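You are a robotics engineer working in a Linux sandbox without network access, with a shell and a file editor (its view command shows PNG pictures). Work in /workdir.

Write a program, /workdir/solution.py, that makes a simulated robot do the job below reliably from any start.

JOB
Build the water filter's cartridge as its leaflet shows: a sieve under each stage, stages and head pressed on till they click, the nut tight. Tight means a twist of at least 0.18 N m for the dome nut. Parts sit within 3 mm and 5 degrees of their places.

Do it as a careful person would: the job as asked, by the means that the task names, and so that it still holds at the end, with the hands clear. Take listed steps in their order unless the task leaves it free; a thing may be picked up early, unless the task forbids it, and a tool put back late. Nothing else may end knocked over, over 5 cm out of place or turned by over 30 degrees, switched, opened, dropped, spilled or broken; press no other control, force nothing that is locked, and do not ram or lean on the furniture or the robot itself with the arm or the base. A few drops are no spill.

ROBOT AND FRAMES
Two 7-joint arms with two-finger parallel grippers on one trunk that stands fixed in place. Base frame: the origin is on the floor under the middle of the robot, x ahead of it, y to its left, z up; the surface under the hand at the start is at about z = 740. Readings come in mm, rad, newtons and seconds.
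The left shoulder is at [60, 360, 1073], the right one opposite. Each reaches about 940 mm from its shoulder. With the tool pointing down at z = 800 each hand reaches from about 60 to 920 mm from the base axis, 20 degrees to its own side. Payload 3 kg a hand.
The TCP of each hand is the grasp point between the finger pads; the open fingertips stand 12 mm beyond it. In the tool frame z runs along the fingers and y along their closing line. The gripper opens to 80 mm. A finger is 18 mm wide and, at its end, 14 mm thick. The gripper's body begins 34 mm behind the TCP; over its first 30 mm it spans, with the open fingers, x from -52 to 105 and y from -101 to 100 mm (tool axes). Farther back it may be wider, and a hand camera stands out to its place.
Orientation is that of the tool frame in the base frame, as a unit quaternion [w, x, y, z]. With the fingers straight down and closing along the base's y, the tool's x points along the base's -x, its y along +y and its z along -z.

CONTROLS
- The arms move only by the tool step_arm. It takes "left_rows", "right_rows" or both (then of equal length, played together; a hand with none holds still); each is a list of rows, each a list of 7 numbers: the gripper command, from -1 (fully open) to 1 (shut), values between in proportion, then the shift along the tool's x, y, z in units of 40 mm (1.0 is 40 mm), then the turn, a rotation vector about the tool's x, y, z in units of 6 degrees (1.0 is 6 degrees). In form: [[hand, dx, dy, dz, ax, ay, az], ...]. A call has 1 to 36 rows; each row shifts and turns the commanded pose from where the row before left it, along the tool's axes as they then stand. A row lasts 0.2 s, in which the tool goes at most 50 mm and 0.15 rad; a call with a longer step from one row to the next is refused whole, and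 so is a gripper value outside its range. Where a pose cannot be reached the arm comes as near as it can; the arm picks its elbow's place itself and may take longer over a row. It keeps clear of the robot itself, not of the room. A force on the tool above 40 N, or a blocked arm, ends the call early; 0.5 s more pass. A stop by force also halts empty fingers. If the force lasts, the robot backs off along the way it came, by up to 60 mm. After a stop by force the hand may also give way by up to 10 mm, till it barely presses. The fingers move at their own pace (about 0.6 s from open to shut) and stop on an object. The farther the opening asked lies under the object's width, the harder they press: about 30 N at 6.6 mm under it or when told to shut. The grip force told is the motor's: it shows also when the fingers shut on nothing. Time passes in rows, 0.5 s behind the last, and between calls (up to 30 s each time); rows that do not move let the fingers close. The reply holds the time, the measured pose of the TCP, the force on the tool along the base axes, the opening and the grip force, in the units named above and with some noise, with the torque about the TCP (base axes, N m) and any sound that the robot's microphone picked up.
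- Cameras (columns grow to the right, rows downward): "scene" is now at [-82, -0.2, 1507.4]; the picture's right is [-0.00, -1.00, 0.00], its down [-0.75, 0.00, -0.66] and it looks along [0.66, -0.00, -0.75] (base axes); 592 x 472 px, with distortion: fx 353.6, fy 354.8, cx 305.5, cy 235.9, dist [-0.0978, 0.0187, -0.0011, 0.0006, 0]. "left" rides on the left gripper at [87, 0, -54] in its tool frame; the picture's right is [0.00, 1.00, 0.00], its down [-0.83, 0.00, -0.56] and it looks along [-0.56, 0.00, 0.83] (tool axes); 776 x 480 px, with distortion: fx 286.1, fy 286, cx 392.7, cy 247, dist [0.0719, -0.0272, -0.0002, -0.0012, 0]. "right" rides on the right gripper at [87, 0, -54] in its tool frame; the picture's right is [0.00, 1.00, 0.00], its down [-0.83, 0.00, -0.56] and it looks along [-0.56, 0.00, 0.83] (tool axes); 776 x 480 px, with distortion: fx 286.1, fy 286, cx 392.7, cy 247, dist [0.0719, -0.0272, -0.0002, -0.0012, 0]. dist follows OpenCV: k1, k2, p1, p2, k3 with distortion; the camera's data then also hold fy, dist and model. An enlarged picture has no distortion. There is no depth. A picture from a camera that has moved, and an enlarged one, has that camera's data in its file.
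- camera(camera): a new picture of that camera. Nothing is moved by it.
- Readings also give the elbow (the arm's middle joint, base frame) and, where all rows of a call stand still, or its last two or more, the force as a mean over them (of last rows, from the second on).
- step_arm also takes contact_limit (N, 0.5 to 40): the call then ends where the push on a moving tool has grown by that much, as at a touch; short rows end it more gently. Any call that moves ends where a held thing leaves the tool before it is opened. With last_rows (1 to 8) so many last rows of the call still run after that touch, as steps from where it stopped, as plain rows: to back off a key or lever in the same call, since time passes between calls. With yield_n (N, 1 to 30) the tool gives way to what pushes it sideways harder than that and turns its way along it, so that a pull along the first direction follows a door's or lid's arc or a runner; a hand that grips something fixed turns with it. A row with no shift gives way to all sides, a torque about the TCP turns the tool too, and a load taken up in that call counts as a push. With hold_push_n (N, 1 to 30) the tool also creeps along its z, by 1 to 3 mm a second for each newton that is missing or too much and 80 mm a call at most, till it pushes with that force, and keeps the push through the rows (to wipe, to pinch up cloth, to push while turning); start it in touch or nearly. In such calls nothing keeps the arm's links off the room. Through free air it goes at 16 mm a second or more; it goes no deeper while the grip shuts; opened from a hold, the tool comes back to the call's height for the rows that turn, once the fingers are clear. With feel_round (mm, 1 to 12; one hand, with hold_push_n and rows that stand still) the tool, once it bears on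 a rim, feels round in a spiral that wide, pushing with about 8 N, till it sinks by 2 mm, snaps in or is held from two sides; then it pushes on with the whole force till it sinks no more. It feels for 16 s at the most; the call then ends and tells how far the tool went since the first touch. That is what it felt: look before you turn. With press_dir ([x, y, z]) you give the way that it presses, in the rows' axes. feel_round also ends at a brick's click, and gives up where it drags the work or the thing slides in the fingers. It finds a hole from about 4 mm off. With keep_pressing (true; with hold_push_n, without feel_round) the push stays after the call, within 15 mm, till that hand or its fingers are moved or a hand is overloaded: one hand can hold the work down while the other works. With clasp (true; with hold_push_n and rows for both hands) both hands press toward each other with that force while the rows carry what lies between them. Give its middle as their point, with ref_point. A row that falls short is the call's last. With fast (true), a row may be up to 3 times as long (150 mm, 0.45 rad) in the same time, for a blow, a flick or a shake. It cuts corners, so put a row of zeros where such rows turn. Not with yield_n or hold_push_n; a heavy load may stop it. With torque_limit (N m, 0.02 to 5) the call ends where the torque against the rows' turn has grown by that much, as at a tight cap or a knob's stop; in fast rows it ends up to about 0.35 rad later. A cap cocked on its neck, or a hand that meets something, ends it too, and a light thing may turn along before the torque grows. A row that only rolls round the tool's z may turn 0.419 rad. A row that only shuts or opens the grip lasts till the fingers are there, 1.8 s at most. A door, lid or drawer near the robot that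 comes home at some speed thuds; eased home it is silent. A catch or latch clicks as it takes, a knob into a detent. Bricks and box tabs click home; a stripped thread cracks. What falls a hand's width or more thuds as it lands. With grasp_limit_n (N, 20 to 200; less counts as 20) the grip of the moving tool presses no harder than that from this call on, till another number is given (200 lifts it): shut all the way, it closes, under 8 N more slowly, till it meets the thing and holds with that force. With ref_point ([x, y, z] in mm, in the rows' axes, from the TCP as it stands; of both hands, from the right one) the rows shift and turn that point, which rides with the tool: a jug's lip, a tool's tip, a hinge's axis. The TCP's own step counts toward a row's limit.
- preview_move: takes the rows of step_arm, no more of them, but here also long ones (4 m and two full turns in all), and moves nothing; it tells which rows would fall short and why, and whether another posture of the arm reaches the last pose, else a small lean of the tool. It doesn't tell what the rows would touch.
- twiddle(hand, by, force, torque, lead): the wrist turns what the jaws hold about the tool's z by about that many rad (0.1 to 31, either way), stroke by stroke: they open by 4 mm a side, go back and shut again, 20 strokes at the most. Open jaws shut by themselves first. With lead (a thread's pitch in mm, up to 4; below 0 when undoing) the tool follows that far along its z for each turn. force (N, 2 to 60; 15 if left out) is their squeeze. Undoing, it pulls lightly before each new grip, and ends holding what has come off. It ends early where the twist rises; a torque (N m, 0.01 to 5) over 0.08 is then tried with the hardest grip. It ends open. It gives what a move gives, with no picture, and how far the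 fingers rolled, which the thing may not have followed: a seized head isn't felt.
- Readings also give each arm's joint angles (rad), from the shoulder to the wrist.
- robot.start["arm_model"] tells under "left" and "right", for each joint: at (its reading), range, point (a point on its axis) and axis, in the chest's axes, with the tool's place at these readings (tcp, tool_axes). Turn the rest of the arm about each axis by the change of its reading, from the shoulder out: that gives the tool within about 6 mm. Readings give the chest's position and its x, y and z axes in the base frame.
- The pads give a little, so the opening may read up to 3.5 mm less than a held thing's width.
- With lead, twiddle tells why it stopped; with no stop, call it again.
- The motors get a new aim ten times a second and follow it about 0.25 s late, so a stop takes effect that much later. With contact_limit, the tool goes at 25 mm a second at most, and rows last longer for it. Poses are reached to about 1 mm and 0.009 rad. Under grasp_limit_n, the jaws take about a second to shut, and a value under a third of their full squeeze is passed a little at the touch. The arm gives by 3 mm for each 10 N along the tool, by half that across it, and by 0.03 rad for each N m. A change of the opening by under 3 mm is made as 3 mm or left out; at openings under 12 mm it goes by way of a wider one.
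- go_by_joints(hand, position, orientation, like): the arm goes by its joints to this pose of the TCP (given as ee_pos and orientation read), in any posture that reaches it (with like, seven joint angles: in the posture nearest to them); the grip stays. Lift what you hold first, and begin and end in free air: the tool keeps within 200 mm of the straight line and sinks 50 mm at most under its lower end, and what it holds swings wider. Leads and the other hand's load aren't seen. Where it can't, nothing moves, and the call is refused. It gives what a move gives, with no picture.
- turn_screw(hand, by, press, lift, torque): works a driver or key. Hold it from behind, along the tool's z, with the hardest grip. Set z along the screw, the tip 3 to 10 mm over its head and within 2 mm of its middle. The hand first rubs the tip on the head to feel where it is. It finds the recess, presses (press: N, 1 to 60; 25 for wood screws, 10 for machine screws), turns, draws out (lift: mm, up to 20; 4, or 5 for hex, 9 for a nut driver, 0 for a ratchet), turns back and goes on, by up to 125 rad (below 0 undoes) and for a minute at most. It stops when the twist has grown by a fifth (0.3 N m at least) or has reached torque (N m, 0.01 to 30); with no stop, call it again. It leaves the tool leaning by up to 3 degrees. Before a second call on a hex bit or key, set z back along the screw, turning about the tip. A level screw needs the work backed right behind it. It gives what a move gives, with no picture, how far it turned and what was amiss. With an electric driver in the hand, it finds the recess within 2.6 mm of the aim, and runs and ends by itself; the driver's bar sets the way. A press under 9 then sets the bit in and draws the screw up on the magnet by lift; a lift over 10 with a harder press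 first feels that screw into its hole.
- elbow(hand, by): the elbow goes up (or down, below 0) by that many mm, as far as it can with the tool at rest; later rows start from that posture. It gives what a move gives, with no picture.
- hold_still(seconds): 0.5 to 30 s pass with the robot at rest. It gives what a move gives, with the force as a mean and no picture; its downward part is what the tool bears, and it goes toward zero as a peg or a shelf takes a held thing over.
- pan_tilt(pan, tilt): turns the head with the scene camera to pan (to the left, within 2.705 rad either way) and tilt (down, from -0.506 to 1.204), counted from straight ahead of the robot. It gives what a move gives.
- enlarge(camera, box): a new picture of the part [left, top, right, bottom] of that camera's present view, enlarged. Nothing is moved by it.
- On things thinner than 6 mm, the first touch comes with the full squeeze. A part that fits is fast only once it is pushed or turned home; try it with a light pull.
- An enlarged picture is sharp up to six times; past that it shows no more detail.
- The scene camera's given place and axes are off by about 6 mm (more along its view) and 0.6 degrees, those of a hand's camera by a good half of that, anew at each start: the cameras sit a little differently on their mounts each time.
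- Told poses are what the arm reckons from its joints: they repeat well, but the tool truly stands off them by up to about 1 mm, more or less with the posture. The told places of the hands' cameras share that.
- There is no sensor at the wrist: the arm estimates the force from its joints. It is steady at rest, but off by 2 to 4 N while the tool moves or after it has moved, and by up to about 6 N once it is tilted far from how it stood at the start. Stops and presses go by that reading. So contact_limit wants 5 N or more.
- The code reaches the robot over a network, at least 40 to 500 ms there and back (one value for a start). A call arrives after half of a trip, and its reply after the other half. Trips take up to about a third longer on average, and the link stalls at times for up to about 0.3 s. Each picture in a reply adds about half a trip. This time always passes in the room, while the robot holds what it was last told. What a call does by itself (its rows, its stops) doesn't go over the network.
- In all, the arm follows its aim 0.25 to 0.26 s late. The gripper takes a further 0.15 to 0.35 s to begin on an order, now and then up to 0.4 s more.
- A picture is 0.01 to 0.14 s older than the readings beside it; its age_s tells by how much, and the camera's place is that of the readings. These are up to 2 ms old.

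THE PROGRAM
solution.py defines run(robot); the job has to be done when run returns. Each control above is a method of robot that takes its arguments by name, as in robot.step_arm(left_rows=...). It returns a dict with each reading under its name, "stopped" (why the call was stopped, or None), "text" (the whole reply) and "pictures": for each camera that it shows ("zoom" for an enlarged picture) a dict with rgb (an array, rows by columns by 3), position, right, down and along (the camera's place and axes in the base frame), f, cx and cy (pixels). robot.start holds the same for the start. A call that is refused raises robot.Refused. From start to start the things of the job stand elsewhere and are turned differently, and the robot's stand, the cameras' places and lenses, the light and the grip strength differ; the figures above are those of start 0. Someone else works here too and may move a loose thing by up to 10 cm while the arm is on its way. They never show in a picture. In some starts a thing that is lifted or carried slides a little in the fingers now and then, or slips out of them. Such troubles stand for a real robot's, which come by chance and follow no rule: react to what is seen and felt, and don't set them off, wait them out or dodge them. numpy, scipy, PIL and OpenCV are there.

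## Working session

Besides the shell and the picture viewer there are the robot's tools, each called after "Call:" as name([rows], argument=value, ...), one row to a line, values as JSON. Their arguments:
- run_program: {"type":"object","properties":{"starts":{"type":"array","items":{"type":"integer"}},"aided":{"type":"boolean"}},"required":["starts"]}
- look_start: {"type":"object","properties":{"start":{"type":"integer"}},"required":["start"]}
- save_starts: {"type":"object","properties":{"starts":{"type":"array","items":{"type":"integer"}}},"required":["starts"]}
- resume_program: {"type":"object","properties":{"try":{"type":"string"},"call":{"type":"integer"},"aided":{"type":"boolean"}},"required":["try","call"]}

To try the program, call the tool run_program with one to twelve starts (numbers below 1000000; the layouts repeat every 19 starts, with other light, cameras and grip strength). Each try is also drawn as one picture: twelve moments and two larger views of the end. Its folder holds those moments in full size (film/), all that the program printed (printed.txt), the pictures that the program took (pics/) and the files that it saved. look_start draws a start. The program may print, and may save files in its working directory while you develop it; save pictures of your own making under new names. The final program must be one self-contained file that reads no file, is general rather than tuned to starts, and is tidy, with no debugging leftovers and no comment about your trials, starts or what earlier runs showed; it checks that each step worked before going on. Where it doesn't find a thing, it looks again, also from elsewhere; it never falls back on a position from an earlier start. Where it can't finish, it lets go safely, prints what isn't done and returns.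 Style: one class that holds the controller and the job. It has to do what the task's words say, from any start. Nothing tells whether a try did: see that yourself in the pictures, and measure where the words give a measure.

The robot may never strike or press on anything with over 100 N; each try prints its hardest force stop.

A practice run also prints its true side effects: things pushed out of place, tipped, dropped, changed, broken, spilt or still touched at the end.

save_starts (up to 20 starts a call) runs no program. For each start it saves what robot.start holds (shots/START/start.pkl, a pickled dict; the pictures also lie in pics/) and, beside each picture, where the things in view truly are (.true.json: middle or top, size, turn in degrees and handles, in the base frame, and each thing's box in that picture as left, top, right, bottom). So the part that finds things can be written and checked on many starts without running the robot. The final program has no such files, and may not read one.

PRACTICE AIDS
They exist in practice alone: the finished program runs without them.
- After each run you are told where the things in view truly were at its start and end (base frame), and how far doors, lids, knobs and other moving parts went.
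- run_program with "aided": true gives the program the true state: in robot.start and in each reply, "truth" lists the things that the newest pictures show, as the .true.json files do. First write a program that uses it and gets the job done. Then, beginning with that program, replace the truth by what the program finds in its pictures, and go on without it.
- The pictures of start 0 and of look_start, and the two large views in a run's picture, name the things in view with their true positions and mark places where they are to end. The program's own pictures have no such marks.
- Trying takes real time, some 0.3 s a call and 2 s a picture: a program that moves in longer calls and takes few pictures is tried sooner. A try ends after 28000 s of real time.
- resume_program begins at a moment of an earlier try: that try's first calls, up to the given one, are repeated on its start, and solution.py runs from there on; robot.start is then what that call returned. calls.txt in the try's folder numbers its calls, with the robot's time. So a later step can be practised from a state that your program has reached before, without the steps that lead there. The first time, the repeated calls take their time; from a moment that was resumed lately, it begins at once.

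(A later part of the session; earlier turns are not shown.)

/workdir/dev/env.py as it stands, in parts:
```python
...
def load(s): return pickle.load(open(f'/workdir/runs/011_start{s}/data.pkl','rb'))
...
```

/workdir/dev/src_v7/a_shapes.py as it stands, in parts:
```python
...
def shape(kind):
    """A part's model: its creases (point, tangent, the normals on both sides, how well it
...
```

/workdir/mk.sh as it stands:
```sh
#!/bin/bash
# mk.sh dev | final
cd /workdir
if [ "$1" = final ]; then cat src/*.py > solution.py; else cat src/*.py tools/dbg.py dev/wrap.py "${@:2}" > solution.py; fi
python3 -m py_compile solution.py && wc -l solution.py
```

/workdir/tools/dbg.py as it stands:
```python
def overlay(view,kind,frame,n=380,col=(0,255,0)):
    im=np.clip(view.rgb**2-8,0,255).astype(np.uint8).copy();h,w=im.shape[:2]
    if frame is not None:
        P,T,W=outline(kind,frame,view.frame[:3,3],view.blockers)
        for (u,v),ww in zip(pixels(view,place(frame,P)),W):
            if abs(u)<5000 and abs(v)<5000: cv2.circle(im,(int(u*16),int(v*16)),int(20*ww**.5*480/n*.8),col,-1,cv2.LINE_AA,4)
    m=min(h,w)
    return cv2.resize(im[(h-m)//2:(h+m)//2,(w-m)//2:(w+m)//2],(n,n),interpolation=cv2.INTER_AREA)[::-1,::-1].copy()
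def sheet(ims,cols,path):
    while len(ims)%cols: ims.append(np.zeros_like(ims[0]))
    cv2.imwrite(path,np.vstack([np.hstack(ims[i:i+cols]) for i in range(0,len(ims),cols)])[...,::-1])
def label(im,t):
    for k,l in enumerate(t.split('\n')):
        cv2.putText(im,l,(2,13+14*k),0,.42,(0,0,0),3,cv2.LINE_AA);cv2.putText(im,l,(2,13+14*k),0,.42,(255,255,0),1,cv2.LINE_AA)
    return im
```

```bash
cd /workdir && cat dev/wrap.py && cat dev/brief.py && cat dev/resume.py
```

```text
# ======== development wrapper (not part of the final program)
import time as _time, pickle as _pickle, traceback as _tb
np.set_printoptions(precision=1,suppress=True,linewidth=200)
_LOG=open('log.txt','w'); _IMS=[]; _B=[None]; _T0=_time.time(); _N=[0]; _V=[]
def log(*a): print(f'[{_B[0].now["time"] if _B[0] else 0:.0f}s c{_N[0]}]',*a,file=_LOG,flush=True)
def _keep(view,tag,**k):
    _V.append(dict(tag=tag,call=_N[0],jpg=cv2.imencode('.jpg',np.clip(view.rgb**2-8+.5,0,255).astype(np.uint8),[1,93])[1],view={a:b for a,b in vars(view).items() if a not in('rgb','known')},known=cv2.imencode('.png',view.known.astype(np.uint8))[1],**k))
_seek=seek
def seek(view,kind,guesses,slack,tries,*a):
    f=_seek(view,kind,guesses,slack,tries,*a); who=_tb.extract_stack()[-2].name
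    who=[x.name for x in _tb.extract_stack() if x.name not in('recognise','seek','<genexpr>','<listcomp>','g')][-1]
    log(f'  seek#{len(_IMS)} {who} {kind} mark {f.mark:.2f} score {f.score:.0f} at',f.frame[:3,3],'tilt',round(angle(f.frame[:3,2],Z),1),'vs guess',f.frame[:3,3]-guesses[0][:3,3])
    _IMS.append(label(overlay(view,kind,f.frame,240),f'{len(_IMS)} {who}\n{kind} {f.mark:.2f}')); _keep(view,who,kind=kind,frame=f.frame,guess=guesses[0],n=len(_IMS)-1)
    return f
_cf=confirm
def confirm(view,kind,guesses,*a):
    f=_cf(view,kind,guesses,*a); who=[x.name for x in _tb.extract_stack() if x.name not in('confirm','g','<genexpr>')][-1]
    log(f'  conf#{len(_IMS)} {who} {kind} mark {f.mark:.2f} at',f.frame[:3,3],'tilt',round(angle(f.frame[:3,2],Z),1),'vs guess',f.frame[:3,3]-guesses[0][:3,3],round(unlike(kind,f.frame,guesses[0])))
    _IMS.append(label(overlay(view,kind,f.frame,240),f'{len(_IMS)} {who}\n{kind} {f.mark:.2f}')); _keep(view,who,kind=kind,frame=f.frame,guess=guesses[0],n=len(_IMS)-1)
    return f
_fs=fit_stack; _FS=[]
def fit_stack(view,stack):
    r=_fs(view,stack); _FS.append((r[1],view,[(k,pose(r[0])@f) for k,f in stack])); return r
_fm=fit_mount
def fit_mount(views,cages):
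    r=_fm(views,cages); cage=cages[0]; log('mount',r[0][:3,3],np.degrees(step_between(np.eye(4),r[0])[3:]).round(2).tolist(),r[1][:3,3],round(r[2],2))
    for v in views: _IMS.append(label(overlay(v,'cage',r[1],240),f'{len(_IMS)} mount')); _keep(v,'mount',frame=cage)
    return r
import functools as _ft
def _wrap(name,after=None):
    f=getattr(CartridgeBuilder,name)
    def g(self,*a,**k):
        _B[0]=self; t=_time.process_time()
        if not after: log(name,*[x.kind if hasattr(x,'kind') else x for x in a if isinstance(x,str) or hasattr(x,'kind')])
        try: r=f(self,*a,**k)
        except RuntimeError as e:
            if not getattr(e,'told',0): e.told=1; log('!!',name,e)
            raise
        if after: after(self,r,a,k,_time.process_time()-t)
        return r
    g.__name__=name; setattr(CartridgeBuilder,name,g)
def _call(s,r,a,k,t):
    _N[0]+=1
    if a[0]=='step_arm':
        h='left' if 'left_rows' in k else 'right'
        log('    step',h[0],len(k[h+'_rows']),{x:y for x,y in k.items() if 'rows' not in x} or '',s.tool(h)[:3,3],'F',np.array(r[h+'_ft_force']),'Mz',r['left_moment'][2],r['right_moment'][2],'w',r[h+'_grip_width'],round(r[h+'_grasp_force']),r.get('heard') or '',(r['stopped'] or '').replace('the force on the tool changed by as much as was asked','touch').split(';')[0][:130])
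    elif a[0]!='enlarge': log('   ',a[0],r['stopped'])
_wrap('call',_call)
_wrap('plan',lambda s,r,a,k,t: _tb.extract_stack()[-3].name=='pick' and log(' plan',a[0].kind,r and (r.hand,'w',round(float(r.grip.width),1),'open',round(float(r.grip.opening)),'lean',r.grip.lean,'slope',round(angle(r.tool[:3,2],-Z)),'heading',round(heading_of(r.tool[:3,1])-90),'tilt',r.tilt,'spare',r.how['spare']),f'{t:.1f}s'))
_wrap('see_load',lambda s,r,a,k,t: log(' load',s.held[a[0]].frame[:3,3],'axis',s.held[a[0]].frame[:3,2].round(3).tolist()))
def _tower(s,r,a,k,t):
    q,v,st=max(_FS,key=lambda x:x[0]); _FS.clear(); log(f' tower#{len(_IMS)}',st[-1][0],st[-1][1][:3,3],round(q,2))
    _IMS.append(label(overlay(v,*st[-1],240),f'{len(_IMS)} tower {q:.2f}')); _keep(v,'tower',stack=st,n=len(_IMS)-1)
_wrap('fit_tower',_tower)
_wrap('stroke',lambda s,r,a,k,t: log(' stroke',a[1],'tight',r))
_wrap('see_nut',lambda s,r,a,k,t: log(' nut above seat',round(r,2)))
_wrap('map_table',lambda s,r,a,k,t: log(' board',s.board[0][1],s.board[1][:2,3],round(heading_of(s.board[1][:3,0]),1),[(l[1][:2,3],round(heading_of(l[1][:3,1])-90,1)) for l in s.leaflets]))
for _n in('survey','pick','set_down','lay_in','press_on','slip_on','push_down','start_nut','tighten','check_top','find_tower','lay_out','calibrate'): _wrap(_n)
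_wrap('forget',lambda s,r,a,k,t: _tb.extract_stack()[-3].name=='drop_gone' and log('!gone',a[0].kind,a[0].frame[:3,3]))
def _add(s,r,a,k,t):
    log('DONE' if r else 'FAILED',a[0].__name__,*a[1:]); _K[0]+=1
    _STATE[_N[0]]={k:_pickle.dumps(v) for k,v in {**vars(s),'skip':_K[0]}.items() if k not in('robot','now','tried')}
_STATE={}; _K=[0]; _wrap('persist',_add)
_run=run
def run(robot):
    try: _run(robot)
    except Exception: log(_tb.format_exc()); print(_tb.format_exc()[-700:])
    log('real',round(_time.time()-_T0),'cpu',round(_time.process_time()))
    for i in range(0,len(_IMS),48): sheet(_IMS[i:i+48],8,f'sheet{i//48}.jpg')
    _pickle.dump(_V,open('views.pkl','wb')); _pickle.dump(_STATE,open('state.pkl','wb'))
# brief.py RUN [from [to]] : the log without the plain steps
import sys,re,glob
for run in sys.argv[1].split(','):
    d=sorted(glob.glob(f'/workdir/runs/*{run}'))[-1]; a=int(sys.argv[2]) if len(sys.argv)>2 else None; b=int(sys.argv[3]) if len(sys.argv)>3 else 1e9
    print('==',d.split('/')[-1])
    for l in open(d+'/log.txt'):
        m=re.match(r'\[(\d+)s c(\d+)\]',l); l=re.sub(r' +',' ',l.rstrip()).replace('[ ','[').replace("{'contact_limit': ",'{cl').replace("{'torque_limit': ",'{tl').replace('stopped in row','row').replace(' (right hand)','').replace(' (left hand)','')
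        if a is None:
            if not m or re.search(r'!|FAILED|plan|real|set_down|lay_out|survey|check_top|find_tower',l): print(l[:170])
        elif m and a<=int(m[2])<=b: print(re.sub(r' Mz \S+ \S+','',l)[:170] if len(sys.argv)<5 else l[:170])
# resume.py RUNDIR [call]  -> writes /tmp/res.py for ./mk.sh dev /tmp/res.py
import sys,pickle,base64,zlib
S=pickle.load(open(f'/workdir/runs/{sys.argv[1]}/state.pkl','rb'))
print({k:len(pickle.loads(v['tower'])) for k,v in S.items()})
if len(sys.argv)>2:
    n=int(sys.argv[2]); blob=base64.b85encode(zlib.compress(pickle.dumps(S[n])))
    open('/tmp/res.py','w').write(f'''
import base64,zlib
def _restore(robot):
    b=CartridgeBuilder.__new__(CartridgeBuilder); b.robot,b.now=robot,robot.start; _N[0]={n}
    b.tried=[]; b.tower_lost=False; b.skip=10; b.stands=[]
    for k,v in _pickle.loads(zlib.decompress(base64.b85decode({blob!r}))).items(): setattr(b,k,_pickle.loads(v))
    for c in b.cameras.values(): c.cast=getattr(c,'cast',np.array([.27,-.04,5.08]))
    b.skip=len(b.tower)+1; _all=CartridgeBuilder.steps; CartridgeBuilder.steps=lambda s,n=b.skip:_all(s)[n:]; _B[0]=b; _K[0]=b.skip
    return b
def _run(robot): _restore(robot).build()
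''')
```

```bash
cd /workdir && python3 dev/brief.py 033_start207,033_start226,033_start188,033_start264; grep -n "board" runs/033_start{188,207,226,264}/log.txt | cut -c1-230
```

```text
== 033_start207
[3s c2] find_tower
[9s c8] seek#0 find_tower cage mark 0.77 score 9472 at [703. -44.7 749.4] tilt 0.0 vs guess [2.1 4. -2.6]
[53s c34] survey
[126s c53] lay_out
[128s c56] plan sieve ('left', 'w', 11.0, 'open', 33, 'lean', 0, 'slope', 16, 'heading', 33, 'tilt', 0, 'spare', 0) 0.1s
[128s c56] !! pick there is no clear way for the left arm
[128s c56] lay_out
[128s c58] plan sieve ('left', 'w', 11.0, 'open', 33, 'lean', 0, 'slope', 16, 'heading', -70, 'tilt', 0, 'spare', 0) 0.1s
[146s c66] set_down left
[163s c74] plan head ('left', 'w', 10.0, 'open', 32, 'lean', -60, 'slope', 52, 'heading', -178, 'tilt', 10, 'spare', 0) 2.8s
[175s c77] plan head ('left', 'w', 10.0, 'open', 32, 'lean', -75, 'slope', 38, 'heading', -178, 'tilt', 20, 'spare', 0) 2.6s
[192s c85] set_down left
[128s c94] DONE lay_out
[214s c97] plan sieve ('left', 'w', 11.0, 'open', 33, 'lean', 0, 'slope', 2, 'heading', -110, 'tilt', None, 'spare', 0) 0.1s
[254s c126] plan clay stage ('right', 'w', 58.0, 'open', 80, 'lean', 0, 'slope', 0, 'heading', 15, 'tilt', None, 'spare', 0) 0.2s
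[292s c149] plan sieve ('left', 'w', 11.0, 'open', 33, 'lean', 0, 'slope', 0, 'heading', -30, 'tilt', None, 'spare', 0) 0.1s
[326s c174] plan sand stage ('left', 'w', 58.0, 'open', 80, 'lean', 0, 'slope', 24, 'heading', -86, 'tilt', None, 'spare', 0) 0.2s
[374s c197] plan sieve ('left', 'w', 11.0, 'open', 33, 'lean', 0, 'slope', 0, 'heading', -15, 'tilt', None, 'spare', 0) 0.1s
[409s c221] plan zeolite stage ('right', 'w', 58.0, 'open', 80, 'lean', 0, 'slope', 0, 'heading', 0, 'tilt', None, 'spare', 0) 0.2s
[447s c245] plan sieve ('right', 'w', 11.0, 'open', 33, 'lean', 0, 'slope', 0, 'heading', 45, 'tilt', None, 'spare', 0) 0.1s
[484s c272] plan carbon stage ('left', 'w', 58.0, 'open', 80, 'lean', 0, 'slope', 0, 'heading', -15, 'tilt', None, 'spare', 0) 0.2s
[524s c296] plan head ('left', 'w', 10.0, 'open', 32, 'lean', 0, 'slope', 0, 'heading', -30, 'tilt', None, 'spare', 0) 0.2s
[564s c321] plan seal ('right', 'w', 41.8, 'open', 64, 'lean', 0, 'slope', 1, 'heading', 15, 'tilt', None, 'spare', 0) 0.2s
[580s c331] !! pick the seal left the hand
[583s c333] check_top seal
[588s c338] seek#66 check_top seal mark 0.08 score 47 at [713. -40.7 995.8] tilt 53.9 vs guess [5. 6.1 24.7]
[588s c339] seek#67 check_top seal mark 0.10 score 73 at [708.9 -22.3 996.4] tilt 54.6 vs guess [0.9 24.5 10.8]
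[588s c340] seek#68 check_top seal mark 0.08 score 58 at [703.8 -33.3 1024.9] tilt 38.0 vs guess [-4.2 13.5 24.7]
[588s c341] seek#69 check_top seal mark 0.08 score 64 at [693.5 -37.2 1034.8] tilt 31.3 vs guess [-14.5 9.7 20.2]
[588s c342] seek#70 check_top seal mark 0.05 score 49 at [701.3 -28.7 1051.9] tilt 79.2 vs guess [-6.7 18.1 22.8]
[601s c346] survey
[615s c354] plan seal ('right', 'w', 41.8, 'open', 64, 'lean', 0, 'slope', 0, 'heading', 60, 'tilt', None, 'spare', 0) 0.2s
[661s c377] check_top seal
[672s c386] plan dome ('right', 'w', 58.0, 'open', 80, 'lean', 0, 'slope', 0, 'heading', 0, 'tilt', None, 'spare', 0) 0.2s
[714s c413] plan nut ('right', 'w', 41.5, 'open', 49, 'lean', 30, 'slope', 30, 'heading', -180, 'tilt', 90, 'spare', -5) 2.2s
[734s c420] set_down right
[762s c433] plan nut ('left', 'w', 27.4, 'open', 35, 'lean', -30, 'slope', 30, 'heading', -75, 'tilt', 0, 'spare', -5) 10.9s
[789s c442] set_down left
[817s c455] plan nut ('right', 'w', 33.1, 'open', 41, 'lean', 50, 'slope', 50, 'heading', -105, 'tilt', 5, 'spare', -5) 19.9s
[850s c462] set_down right
[876s c475] plan nut ('left', 'w', 42.5, 'open', 50, 'lean', -30, 'slope', 30, 'heading', -60, 'tilt', 10, 'spare', -5) 24.5s
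[919s c485] !! pick the nut left the hand
[924s c487] check_top nut
[929s c491] seek#92 check_top nut mark 0.35 score 333 at [710. -46.2 1043.4] tilt 141.2 vs guess [1.8 0.2 21.5]
[929s c492] seek#93 check_top nut mark 0.36 score 443 at [705.7 -58.1 1055.8] tilt 143.9 vs guess [-2.5 -11.7 26.1]
[941s c496] survey
[956s c504] plan nut ('right', 'w', 41.7, 'open', 50, 'lean', -75, 'slope', 47, 'heading', -144, 'tilt', 40, 'spare', 0) 2.7s
[974s c511] set_down right
[1002s c524] plan nut ('right', 'w', 19.0, 'open', 41, 'lean', 0, 'slope', 0, 'heading', -2, 'tilt', None, 'spare', 0) 0.1s
[1218s c643] real 2606 cpu 321
== 033_start226
[4s c2] find_tower
[11s c8] seek#0 find_tower cage mark 0.79 score 9901 at [706.3 -48.2 755.7] tilt 0.0 vs guess [0.3 0.5 3.7]
[62s c34] survey
[140s c53] lay_out
[142s c56] plan sieve ('left', 'w', 11.0, 'open', 33, 'lean', 0, 'slope', 16, 'heading', 33, 'tilt', 0, 'spare', 0) 0.1s
[142s c56] !! pick there is no clear way for the left arm
[142s c56] lay_out
[142s c58] plan sieve ('left', 'w', 11.0, 'open', 33, 'lean', 0, 'slope', 16, 'heading', -70, 'tilt', 0, 'spare', 0) 0.1s
[164s c66] set_down left
[182s c74] plan head ('left', 'w', 10.0, 'open', 32, 'lean', -60, 'slope', 52, 'heading', -178, 'tilt', 10, 'spare', 0) 2.4s
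[203s c81] set_down left
[142s c90] DONE lay_out
[228s c93] plan sieve ('left', 'w', 11.0, 'open', 33, 'lean', 0, 'slope', 0, 'heading', -105, 'tilt', None, 'spare', 0) 0.1s
[268s c118] plan clay stage ('right', 'w', 58.0, 'open', 80, 'lean', 0, 'slope', 0, 'heading', 15, 'tilt', None, 'spare', 0) 0.2s
[313s c144] plan sieve ('left', 'w', 11.0, 'open', 33, 'lean', 0, 'slope', 0, 'heading', -30, 'tilt', None, 'spare', 0) 0.1s
[358s c171] plan sand stage ('left', 'w', 58.0, 'open', 80, 'lean', 0, 'slope', 24, 'heading', -86, 'tilt', None, 'spare', 0) 0.2s
[417s c197] plan sieve ('left', 'w', 11.0, 'open', 33, 'lean', 0, 'slope', 0, 'heading', -15, 'tilt', None, 'spare', 0) 0.1s
[422s c200] !! pick the sieve is not where it was
[428s c201] check_top sieve
[432s c206] seek#48 check_top sieve mark 0.18 score 64 at [730. -36.7 888.6] tilt 138.7 vs guess [24.2 11.1 16.4]
[432s c207] seek#49 check_top sieve mark 0.35 score 285 at [724.7 -64.7 914.7] tilt 112.8 vs guess [18.9 -16.9 27.7]
[443s c211] survey
[460s c219] plan sieve ('left', 'w', 11.0, 'open', 33, 'lean', 0, 'slope', 0, 'heading', -255, 'tilt', None, 'spare', 0) 0.1s
[460s c219] !! pick there is no clear way for the left arm
[462s c222] plan sieve ('left', 'w', 11.0, 'open', 33, 'lean', 0, 'slope', 0, 'heading', -210, 'tilt', None, 'spare', 0) 0.1s
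[515s c248] plan zeolite stage ('right', 'w', 58.0, 'open', 80, 'lean', 0, 'slope', 0, 'heading', 0, 'tilt', None, 'spare', 0) 0.2s
[563s c275] plan sieve ('right', 'w', 11.0, 'open', 33, 'lean', 0, 'slope', 0, 'heading', 45, 'tilt', None, 'spare', 0) 0.1s
[604s c299] plan carbon stage ('left', 'w', 58.0, 'open', 80, 'lean', 0, 'slope', 0, 'heading', -15, 'tilt', None, 'spare', 0) 0.2s
[647s c321] plan head ('left', 'w', 10.0, 'open', 32, 'lean', 0, 'slope', 0, 'heading', -30, 'tilt', None, 'spare', 0) 0.2s
[691s c343] plan seal ('right', 'w', 41.8, 'open', 64, 'lean', 0, 'slope', 1, 'heading', 15, 'tilt', None, 'spare', 0) 0.2s
[744s c367] check_top seal
[757s c375] plan dome ('right', 'w', 58.0, 'open', 80, 'lean', 0, 'slope', 0, 'heading', 0, 'tilt', None, 'spare', 0) 0.2s
[804s c401] plan nut ('right', 'w', 41.5, 'open', 49, 'lean', 30, 'slope', 30, 'heading', -180, 'tilt', 90, 'spare', -5) 2.4s
[824s c407] !! pick the fingers did not close on the nut
[836s c414] !gone nut [877.6 -192.5 753.2]
[836s c414] survey
[853s c422] plan nut ('right', 'w', 41.7, 'open', 64, 'lean', 30, 'slope', 30, 'heading', -148, 'tilt', 0, 'spare', 0) 0.4s
[874s c430] set_down right
[903s c442] plan nut ('right', 'w', 19.0, 'open', 41, 'lean', 0, 'slope', 0, 'heading', -31, 'tilt', None, 'spare', 0) 0.1s
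[1127s c564] real 2342 cpu 197
== 033_start188
[4s c2] find_tower
[11s c8] seek#0 find_tower cage mark 0.72 score 8550 at [700.3 -50. 745.5] tilt 0.0 vs guess [4.4 3.7 -6.5]
[64s c34] survey
[128s c53] lay_out
[129s c56] plan sieve ('left', 'w', 11.0, 'open', 33, 'lean', 0, 'slope', 17, 'heading', 33, 'tilt', 0, 'spare', 0) 0.1s
[129s c56] !! pick there is no clear way for the left arm
[129s c56] lay_out
[129s c58] plan sieve ('left', 'w', 11.0, 'open', 33, 'lean', 0, 'slope', 17, 'heading', -70, 'tilt', 0, 'spare', 0) 0.1s
[150s c66] set_down left
[168s c74] plan head ('left', 'w', 10.0, 'open', 32, 'lean', -60, 'slope', 53, 'heading', -178, 'tilt', 10, 'spare', 0) 2.6s
[181s c77] plan head ('left', 'w', 10.0, 'open', 32, 'lean', -75, 'slope', 39, 'heading', -178, 'tilt', 20, 'spare', 0) 2.8s
[199s c84] set_down left
[129s c94] DONE lay_out
[225s c97] plan sieve ('left', 'w', 11.0, 'open', 33, 'lean', 0, 'slope', 2, 'heading', -107, 'tilt', None, 'spare', 0) 0.1s
[267s c121] plan clay stage ('right', 'w', 58.0, 'open', 80, 'lean', 0, 'slope', 0, 'heading', 15, 'tilt', None, 'spare', 0) 0.2s
[311s c145] plan sieve ('left', 'w', 11.0, 'open', 33, 'lean', 0, 'slope', 2, 'heading', -22, 'tilt', None, 'spare', 0) 0.1s
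[351s c171] plan sand stage ('left', 'w', 58.0, 'open', 80, 'lean', 0, 'slope', 24, 'heading', -86, 'tilt', None, 'spare', 0) 0.2s
[398s c194] plan sieve ('left', 'w', 11.0, 'open', 33, 'lean', 0, 'slope', 1, 'heading', -15, 'tilt', None, 'spare', 0) 0.1s
[439s c221] plan zeolite stage ('right', 'w', 58.0, 'open', 80, 'lean', 0, 'slope', 0, 'heading', 0, 'tilt', None, 'spare', 0) 0.2s
[483s c246] plan sieve ('right', 'w', 11.0, 'open', 33, 'lean', 0, 'slope', 0, 'heading', 45, 'tilt', None, 'spare', 0) 0.1s
[521s c269] plan carbon stage ('left', 'w', 58.0, 'open', 80, 'lean', 0, 'slope', 0, 'heading', -15, 'tilt', None, 'spare', 0) 0.2s
[563s c291] plan head ('left', 'w', 10.0, 'open', 32, 'lean', 0, 'slope', 0, 'heading', -30, 'tilt', None, 'spare', 0) 0.2s
[605s c313] plan seal ('right', 'w', 41.8, 'open', 64, 'lean', 0, 'slope', 1, 'heading', 15, 'tilt', None, 'spare', 0) 0.2s
[659s c341] check_top seal
[671s c350] plan dome ('right', 'w', 58.0, 'open', 80, 'lean', 0, 'slope', 0, 'heading', 0, 'tilt', None, 'spare', 0) 0.2s
[716s c376] plan nut ('right', 'w', 41.5, 'open', 49, 'lean', 30, 'slope', 30, 'heading', -180, 'tilt', 90, 'spare', -5) 2.0s
[737s c384] set_down right
[767s c396] plan nut ('right', 'w', 41.7, 'open', 50, 'lean', -75, 'slope', 48, 'heading', -94, 'tilt', 40, 'spare', 0) 4.0s
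[786s c403] set_down right
[814s c416] plan nut ('right', 'w', 19.0, 'open', 41, 'lean', 0, 'slope', 0, 'heading', 0, 'tilt', None, 'spare', 0) 0.1s
[1028s c534] real 2218 cpu 186
== 033_start264
[5s c2] find_tower
[12s c8] seek#0 find_tower cage mark 0.65 score 7784 at [703.1 -49.8 742.4] tilt 0.0 vs guess [4.7 6.5 -9.6]
[61s c34] survey
[124s c53] lay_out
[125s c56] plan sieve ('left', 'w', 11.0, 'open', 33, 'lean', 0, 'slope', 17, 'heading', 33, 'tilt', 0, 'spare', 0) 0.1s
[125s c56] !! pick there is no clear way for the left arm
[125s c56] lay_out
[125s c58] plan sieve ('left', 'w', 11.0, 'open', 33, 'lean', 0, 'slope', 17, 'heading', -70, 'tilt', 0, 'spare', 0) 0.1s
[136s c61] !! pick the sieve is not where it was
[140s c62] lay_out
[142s c65] survey
[156s c73] plan head ('left', 'w', 10.0, 'open', 32, 'lean', -60, 'slope', 52, 'heading', -178, 'tilt', 10, 'spare', 0) 2.8s
[172s c76] plan head ('left', 'w', 10.0, 'open', 32, 'lean', -75, 'slope', 38, 'heading', -178, 'tilt', 20, 'spare', 0) 3.0s
[191s c84] set_down left
[156s c94] DONE lay_out
[217s c97] plan sieve ('left', 'w', 11.0, 'open', 33, 'lean', 0, 'slope', 2, 'heading', -110, 'tilt', None, 'spare', 0) 0.1s
[260s c124] plan clay stage ('right', 'w', 58.0, 'open', 80, 'lean', 0, 'slope', 0, 'heading', 15, 'tilt', None, 'spare', 0) 0.2s
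[302s c149] plan sieve ('left', 'w', 11.0, 'open', 33, 'lean', 0, 'slope', 0, 'heading', -30, 'tilt', None, 'spare', 0) 0.1s
[342s c173] plan sand stage ('left', 'w', 58.0, 'open', 80, 'lean', 0, 'slope', 23, 'heading', -87, 'tilt', None, 'spare', 0) 0.2s
[398s c199] plan sieve ('left', 'w', 11.0, 'open', 33, 'lean', 0, 'slope', 0, 'heading', -15, 'tilt', None, 'spare', 0) 0.1s
[437s c226] plan zeolite stage ('right', 'w', 58.0, 'open', 80, 'lean', 0, 'slope', 0, 'heading', 0, 'tilt', None, 'spare', 0) 0.2s
[481s c252] plan sieve ('left', 'w', 11.0, 'open', 33, 'lean', 0, 'slope', 0, 'heading', -15, 'tilt', None, 'spare', 0) 0.1s
[516s c275] plan carbon stage ('left', 'w', 58.0, 'open', 80, 'lean', 0, 'slope', 0, 'heading', -15, 'tilt', None, 'spare', 0) 0.2s
[560s c301] plan head ('left', 'w', 10.0, 'open', 32, 'lean', 0, 'slope', 0, 'heading', -30, 'tilt', None, 'spare', 0) 0.2s
[601s c324] plan seal ('right', 'w', 41.8, 'open', 64, 'lean', 0, 'slope', 1, 'heading', 15, 'tilt', None, 'spare', 0) 0.2s
[656s c355] check_top seal
[668s c363] plan dome ('right', 'w', 58.0, 'open', 80, 'lean', 0, 'slope', 0, 'heading', 0, 'tilt', None, 'spare', 0) 0.2s
[710s c387] plan nut ('right', 'w', 41.5, 'open', 49, 'lean', 30, 'slope', 30, 'heading', -180, 'tilt', 90, 'spare', -5) 2.7s
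[733s c396] set_down right
[765s c410] plan nut ('right', 'w', 41.7, 'open', 50, 'lean', -75, 'slope', 48, 'heading', -257, 'tilt', 40, 'spare', 0) 2.7s
[784s c417] set_down right
[806s c429] plan nut ('right', 'w', 19.0, 'open', 41, 'lean', 0, 'slope', 0, 'heading', 3, 'tilt', None, 'spare', 0) 0.1s
[1018s c553] real 2301 cpu 195
runs/033_start188/log.txt:7:[11s c7]  board (np.float64(141.46609497070312), np.float64(339.5328674316406), 0) [698.8 -51. ] 4.1 [(array([860.4, 191.2]), 4.1), (array([ 901.9, -263.8]), 5.1)]
runs/033_start188/log.txt:35:[70s c39]  board (np.float64(140.83258056640625), np.float64(339.82440185546875), 0) [703.2 -48.7] 4.2 [(array([865.5, 194. ]), 4.2), (array([ 906.2, -261. ]), 5.2)]
runs/033_start207/log.txt:7:[9s c7]  board (np.float64(141.01242065429688), np.float64(337.2596130371094), 0) [699.  -47.5] 4.4 [(array([859.9, 195.6]), 4.4), (array([ 904.9, -259. ]), 5.4)]
runs/033_start207/log.txt:35:[59s c39]  board (np.float64(140.52688598632812), np.float64(340.12774658203125), 0) [702.6 -47.4] 4.2 [(array([864.7, 195.2]), 4.2), (array([ 906.2, -259.7]), 5.2)]
runs/033_start207/log.txt:391:[608s c351]  board (np.float64(140.37091064453125), np.float64(340.10150146484375), 0) [702.2 -47.5] 4.2 [(array([864.1, 195.1]), 4.2), (array([ 905.8, -259.7]), 5.2)]
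runs/033_start207/log.txt:555:[946s c501]  board (np.float64(140.1591796875), np.float64(340.21954345703125), 0) [701.7 -47.2] 4.2 [(array([864.6, 195.4]), 4.2), (array([ 955.6, -279.9]), -0.8)]
runs/033_start226/log.txt:7:[11s c7]  board (np.float64(144.50950622558594), np.float64(345.0982666015625), 0) [703.4 -49.8] 4.0 [(array([872.3, 192.7]), 4.0), (array([ 911.3, -262.3]), 5.0)]
runs/033_start226/log.txt:35:[69s c39]  board (np.float64(140.4137725830078), np.float64(339.92755126953125), 0) [703.  -47.9] 4.2 [(array([866.1, 194.7]), 4.2), (array([ 907.6, -260.2]), 5.2)]
runs/033_start226/log.txt:240:[451s c216]  board (np.float64(140.18621826171875), np.float64(340.0552673339844), 0) [703.3 -48.5] 4.2 [(array([866. , 194.2]), 4.2), (array([ 907.7, -260.7]), 5.2)]
runs/033_start226/log.txt:471:[843s c419]  board (np.float64(140.35491943359375), np.float64(340.1272277832031), 0) [703.1 -48.1] 4.2 [(array([866.1, 194.4]), 4.2), (array([ 941.2, -284.5]), -1.8)]
runs/033_start264/log.txt:7:[12s c7]  board (np.float64(143.1351776123047), np.float64(339.9815979003906), 0) [702.8 -48.2] 4.5 [(array([866.4, 195.3]), 4.5), (array([ 908.1, -259.5]), 5.5)]
runs/033_start264/log.txt:35:[67s c39]  board (np.float64(140.497802734375), np.float64(340.0142517089844), 0) [702.5 -48.3] 4.3 [(array([865.4, 194.5]), 4.3), (array([ 906.3, -260.5]), 5.3)]
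runs/033_start264/log.txt:72:[148s c70]  board (np.float64(140.18621826171875), np.float64(339.9167785644531), 0) [702.4 -48.3] 4.2 [(array([865.1, 194.4]), 4.2), (array([ 906.8, -260.5]), 5.2)]
```

View /workdir/runs/033_start207/film.png

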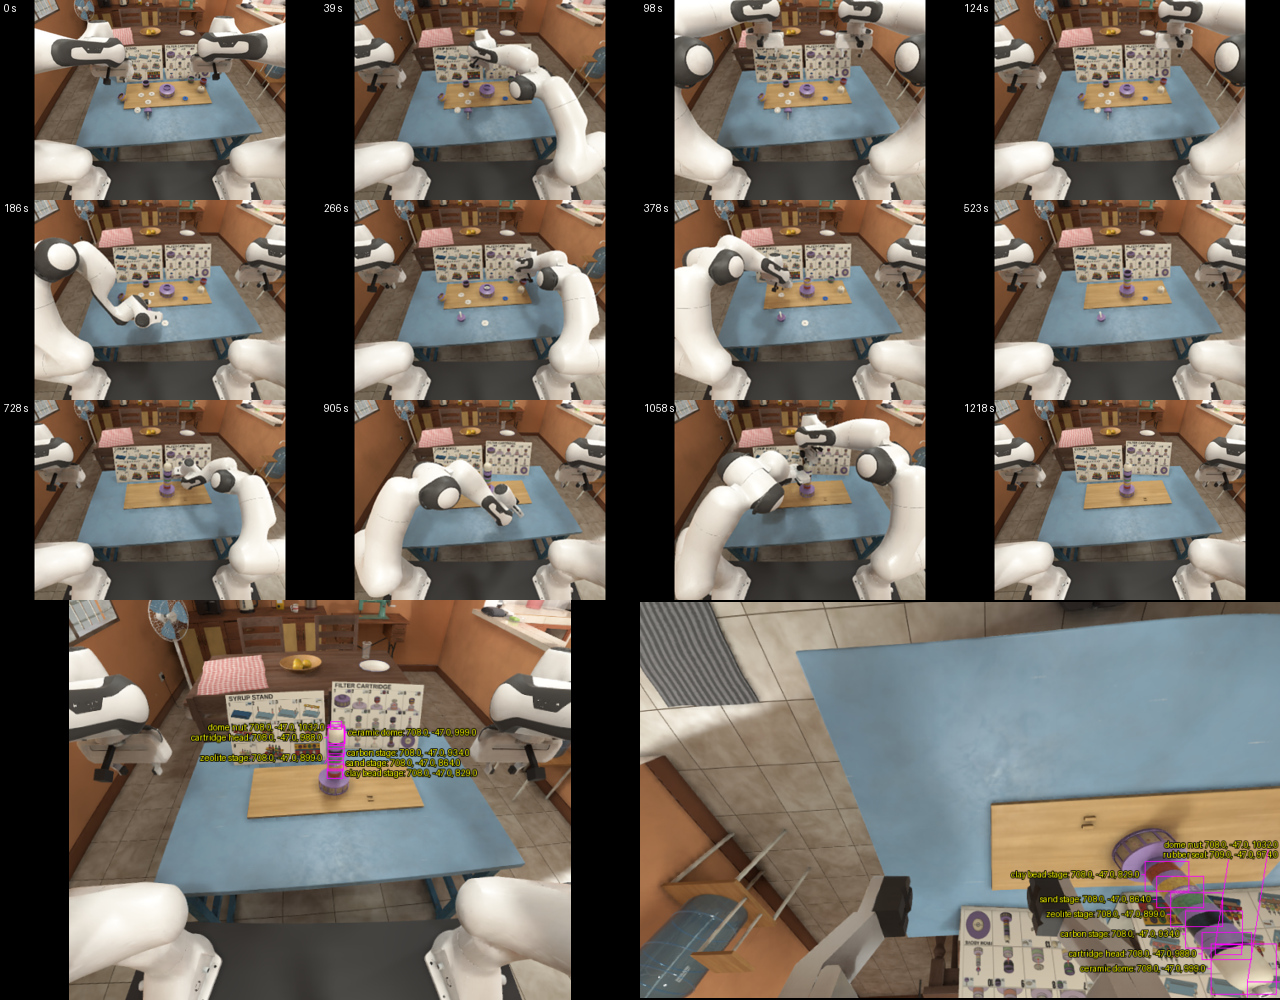

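```bash
cd /workdir && python3 dev/brief.py 033_start207 408 424; python3 dev/brief.py 033_start226 398 412;  python3 dev/brief.py 033_start188 374 388; python3 dev/brief.py 033_start264 385 398; cat dev/tiles.py; ls runs/033_start207/film
```

```text
== 033_start207
[709s c408] hold_still None
[709s c409] conf#80 is_seated dome mark 0.79 at [708.3 -46.3 976.6] tilt 0.3 vs guess [0.4 0.9 0.3] 0
[709s c409] DONE lay_in dome
[713s c410] step r 12 [402.2 -449.7 1100.2] F [-2. 3. -0.8] w 77.5 0
[713s c410] start_nut nut
[714s c411] hold_still None
[714s c413] pick nut
[714s c413] plan nut ('right', 'w', 41.5, 'open', 49, 'lean', 30, 'slope', 30, 'heading', -180, 'tilt', 90, 'spare', -5) 2.2s
[723s c414] step r 23 [859.3 -191.5 810. ] F [0. 1.7 -2.5] w 49.7 0
[724s c415] hold_still None
[724s c416] seek#81 inspect nut mark 0.67 score 1487 at [877.2 -191.8 752.6] tilt 110.7 vs guess [0.4 0.4 -0.2]
[728s c417] step r 1 [871.3 -191.7 787.8] F [-2.5 0.9 0.5] w 49.7 0
[730s c418] step r 8 {cl9} [889.6 -190.7 761.1] F [-4.9 -2.1 5.9] w 49.4 0
[732s c419] step r 1 [889.6 -190.4 759.6] F [-1.2 0.3 1.9] w 9.7 37
[734s c420] step r 5 [889.4 -190.6 807.4] F [-1.6 -0.3 0.3] w 9.7 36
[734s c420] set_down right
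[742s c421] step r 36 [549.2 -229.7 830.2] F [-0.6 0.5 2.2] w 9.7 36
[744s c422] step r 5 [509.4 -235.7 804.8] F [-1.2 -0.8 1.5] w 9.7 36
[746s c423] step r 9 {cl7} [509.6 -235.1 764.5] F [-1.4 1.6 2.7] w 9.7 36
[747s c424] step r 1 [509.7 -235.1 764.5] F [-1.3 1.6 2.6] w 23.8 0
== 033_start226
[803s c398] step r 12 [398. -449.4 1099.3] F [0.7 -0.7 0.6] w 77.7 0
[803s c398] start_nut nut
[804s c399] hold_still None
[804s c401] pick nut
[804s c401] plan nut ('right', 'w', 41.5, 'open', 49, 'lean', 30, 'slope', 30, 'heading', -180, 'tilt', 90, 'spare', -5) 2.4s
[814s c402] step r 30 [860.2 -192.3 809.1] F [0.2 -1.1 -0.2] w 49.6 0
[816s c403] hold_still None
[816s c404] seek#77 inspect nut mark 0.72 score 1692 at [877.6 -192.5 753.2] tilt 110.6 vs guess [-0.4 -0.1 0.4]
[820s c405] step r 1 [870.9 -193.8 787.7] F [1.2 -1.2 0.3] w 49.6 0
[822s c406] step r 8 {cl9} [889. -193.1 760. ] F [-1.1 -1.7 6.1] w 49.6 0
[824s c407] step r 1 [888.8 -193. 757. ] F [0.5 -0.8 1. ] w 0.0 25
[824s c407] !! pick the fingers did not close on the nut
[826s c408] step r 1 [888.8 -193. 757.1] F [0.3 -0.9 0.8] w 21.8 0
[828s c409] step r 5 [888.7 -193.7 816.7] F [0.3 -0.9 0.6] w 21.8 0
[833s c410] step r 23 [398.1 -449.9 1099.8] F [0.5 -0.6 1. ] w 21.8 0
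[834s c411] go_by_joints None
[834s c411] start_nut nut
[836s c412] hold_still None
== 033_start188
[716s c374] hold_still None
[716s c376] pick nut
[716s c376] plan nut ('right', 'w', 41.5, 'open', 49, 'lean', 30, 'slope', 30, 'heading', -180, 'tilt', 90, 'spare', -5) 2.0s
[725s c377] step r 30 [859.5 -192.1 808.7] F [-2.1 1. 1.7] w 49.6 0
[726s c378] hold_still None
[726s c379] seek#70 inspect nut mark 0.70 score 1612 at [877.2 -192.4 752.9] tilt 110.5 vs guess [-0.2 0.3 -0.1]
[731s c380] step r 1 [870.2 -191.4 786.9] F [0.6 2.4 1.2] w 49.6 0
[732s c381] step r 1 [870.1 -192.7 787. ] F [0.4 1.8 0.6] w 49.6 0
[734s c382] step r 8 {cl9} [888.7 -192.1 759. ] F [-1.6 0.2 5.2] w 49.6 0
[736s c383] step r 1 [889.4 -192.1 758.6] F [-2.2 2.3 4.6] w 40.3 36
[737s c384] step r 5 [888.5 -192.6 805. ] F [-0.8 1.4 -0.2] w 40.3 35
[737s c384] set_down right
[748s c385] step r 27 [510.3 -231.5 804.7] F [1.2 -5.3 -0.7] w 40.3 35
[750s c386] step r 8 {cl7} [510.2 -231.5 764.8] F [1.8 -4.3 -0.4] w 40.3 35
[752s c387] step r 1 [510.2 -231.5 764.8] F [1.8 -4.4 -0.4] w 54.5 0
[753s c388] step r 4 [509.9 -181.2 796.7] F [1.1 -5.5 -1.2] w 54.5 0
== 033_start264
[710s c385] hold_still None
[710s c387] pick nut
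[710s c387] plan nut ('right', 'w', 41.5, 'open', 49, 'lean', 30, 'slope', 30, 'heading', -180, 'tilt', 90, 'spare', -5) 2.7s
[720s c388] step r 30 [865.2 -191.2 812.5] F [-0.2 -1. -1.4] w 49.6 0
[721s c389] hold_still None
[721s c390] seek#70 inspect nut mark 0.70 score 1578 at [877.6 -192.3 753. ] tilt 110.5 vs guess [0. 0.2 -0. ]
[726s c391] step r 1 [876.5 -191.4 790.6] F [-0.5 -0.1 -0.9] w 49.6 0
[727s c392] step r 1 [872.5 -191.7 787.9] F [0.4 -0.1 -0.3] w 49.6 0
[727s c393] step r 1 [871.6 -192.9 787.9] F [0. -0.1 -0.7] w 49.6 0
[730s c394] step r 8 {cl9} [890.4 -191.9 760.6] F [-3.3 -1. 5. ] w 49.6 1
[731s c395] step r 1 [890.7 -191.9 760.1] F [-0.3 0.7 2.9] w 40.0 37
[733s c396] step r 5 [888.8 -192.5 807.2] F [-0.1 -1.3 -0.5] w 40.0 37
[733s c396] set_down right
[742s c397] step r 36 [551.1 -230. 824.5] F [1.6 0.6 4.5] w 40.0 37
[744s c398] step r 5 [509.7 -235.5 795.2] F [2.5 -1.6 5. ] w 40.0 37
# tiles.py RUN n n n ... -> /tmp/a.png
import sys,glob,cv2,numpy as np
ims=[]
for a in sys.argv[1:]:
    if 'start' in a: d=sorted(glob.glob(f'/workdir/runs/*{a}'))[-1]; continue
    for n in ([int(a)] if '-' not in a else range(int(a.split('-')[0]),int(a.split('-')[1])+1)):
        s=cv2.imread(f'{d}/sheet{n//48}.jpg'); r,c=divmod(n%48,8); ims.append(s[r*240:r*240+240,c*240:c*240+240])
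w=min(len(ims),6); ims+=[0*ims[0]]*(-len(ims)%w)
cv2.imwrite('/tmp/a.png',np.vstack([np.hstack(ims[i:i+w]) for i in range(0,len(ims),w)]))
00_0s.png
01_39s.png
02_98s.png
03_124s.png
04_186s.png
05_266s.png
06_378s.png
07_523s.png
08_728s.png
09_905s.png
10_1058s.png
11_1218s.png
```

```bash
cd /workdir && cat > /tmp/v.py <<'E'
exec(open('/workdir/dev/env.py').read())
ims=[]
for run,n in (('033_start207',81),('033_start226',77),('033_start188',70),('033_start264',70)):
    V=pickle.load(open(f'/workdir/runs/{run}/views.pkl','rb'))
    d=[v for v in V if v.get('n')==n][0]
    im=cv2.imdecode(d['jpg'],1)[...,::-1]; ims.append(cv2.resize(im,(480,297)))
a=np.vstack([np.hstack(ims[:2]),np.hstack(ims[2:])])
f=[cv2.imread(f'/workdir/runs/033_start207/film/{x}.png') for x in ('07_523s','08_728s','11_1218s')]
print(f[0].shape)
h,w=f[0].shape[:2]
b=np.hstack([cv2.resize(x[int(.15*h):int(.6*h),int(.4*w):int(.8*w)],(320,290)) for x in f])
cv2.imwrite('/tmp/a.png',np.vstack([a,b]))
E
OMP_NUM_THREADS=1 python3 /tmp/v.py
```

```text
(400, 640, 3)
```

View /tmp/a.png

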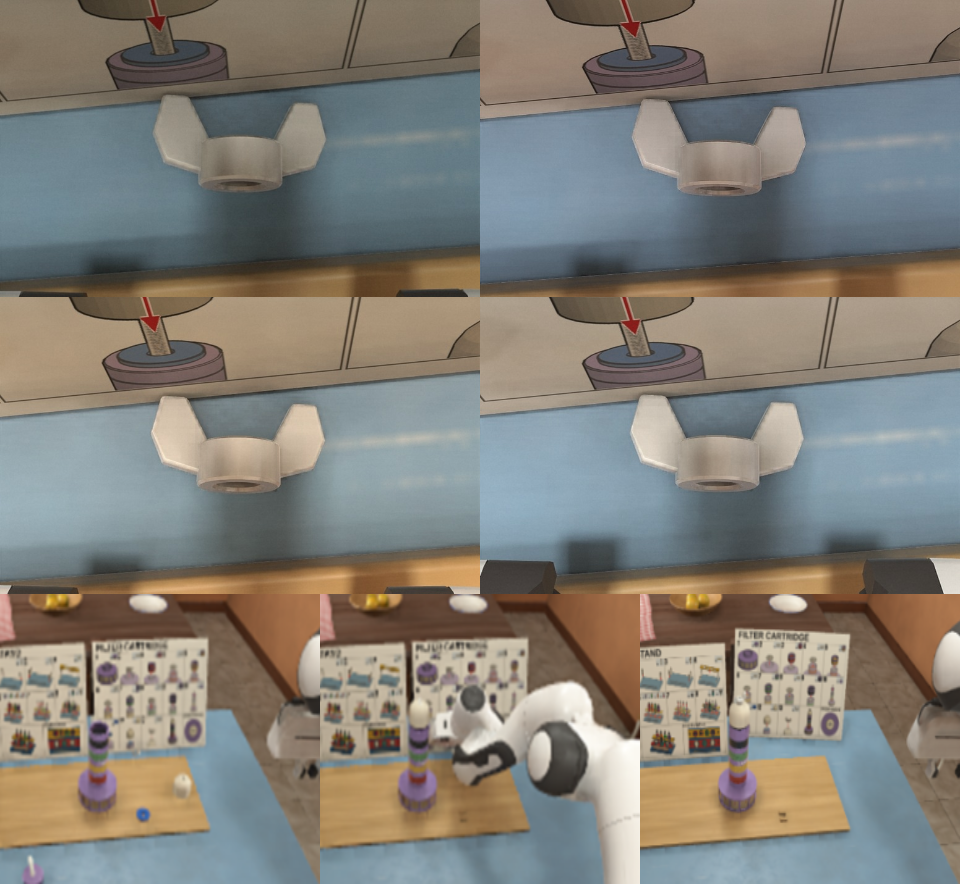

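```bash
cd /workdir && cat > /tmp/v.py <<'E'
import cv2,glob,numpy as np,sys
rows=[]
for run in sys.argv[1:]:
    fs=sorted(glob.glob(f'/workdir/runs/{run}/film/*.png'))
    f=[cv2.imread(x) for x in (fs[0],fs[-1])]
    h,w=f[0].shape[:2]
    r=np.hstack([cv2.resize(x[int(.15*h):int(.6*h),int(.4*w):int(.8*w)],(320,225),interpolation=cv2.INTER_CUBIC) for x in f])
    cv2.putText(r,run,(5,215),0,.5,(0,255,255),1)
    rows.append(r)
rows+=[0*rows[0]]*(len(rows)%2)
cv2.imwrite('/tmp/a.png',np.vstack([np.hstack(rows[i:i+2]) for i in range(0,len(rows),2)]))
E
python3 /tmp/v.py 033_start188 033_start264 033_start207 033_start226 033_start154 033_start173 033_start192 030_start131
```

```text
(no output)
```

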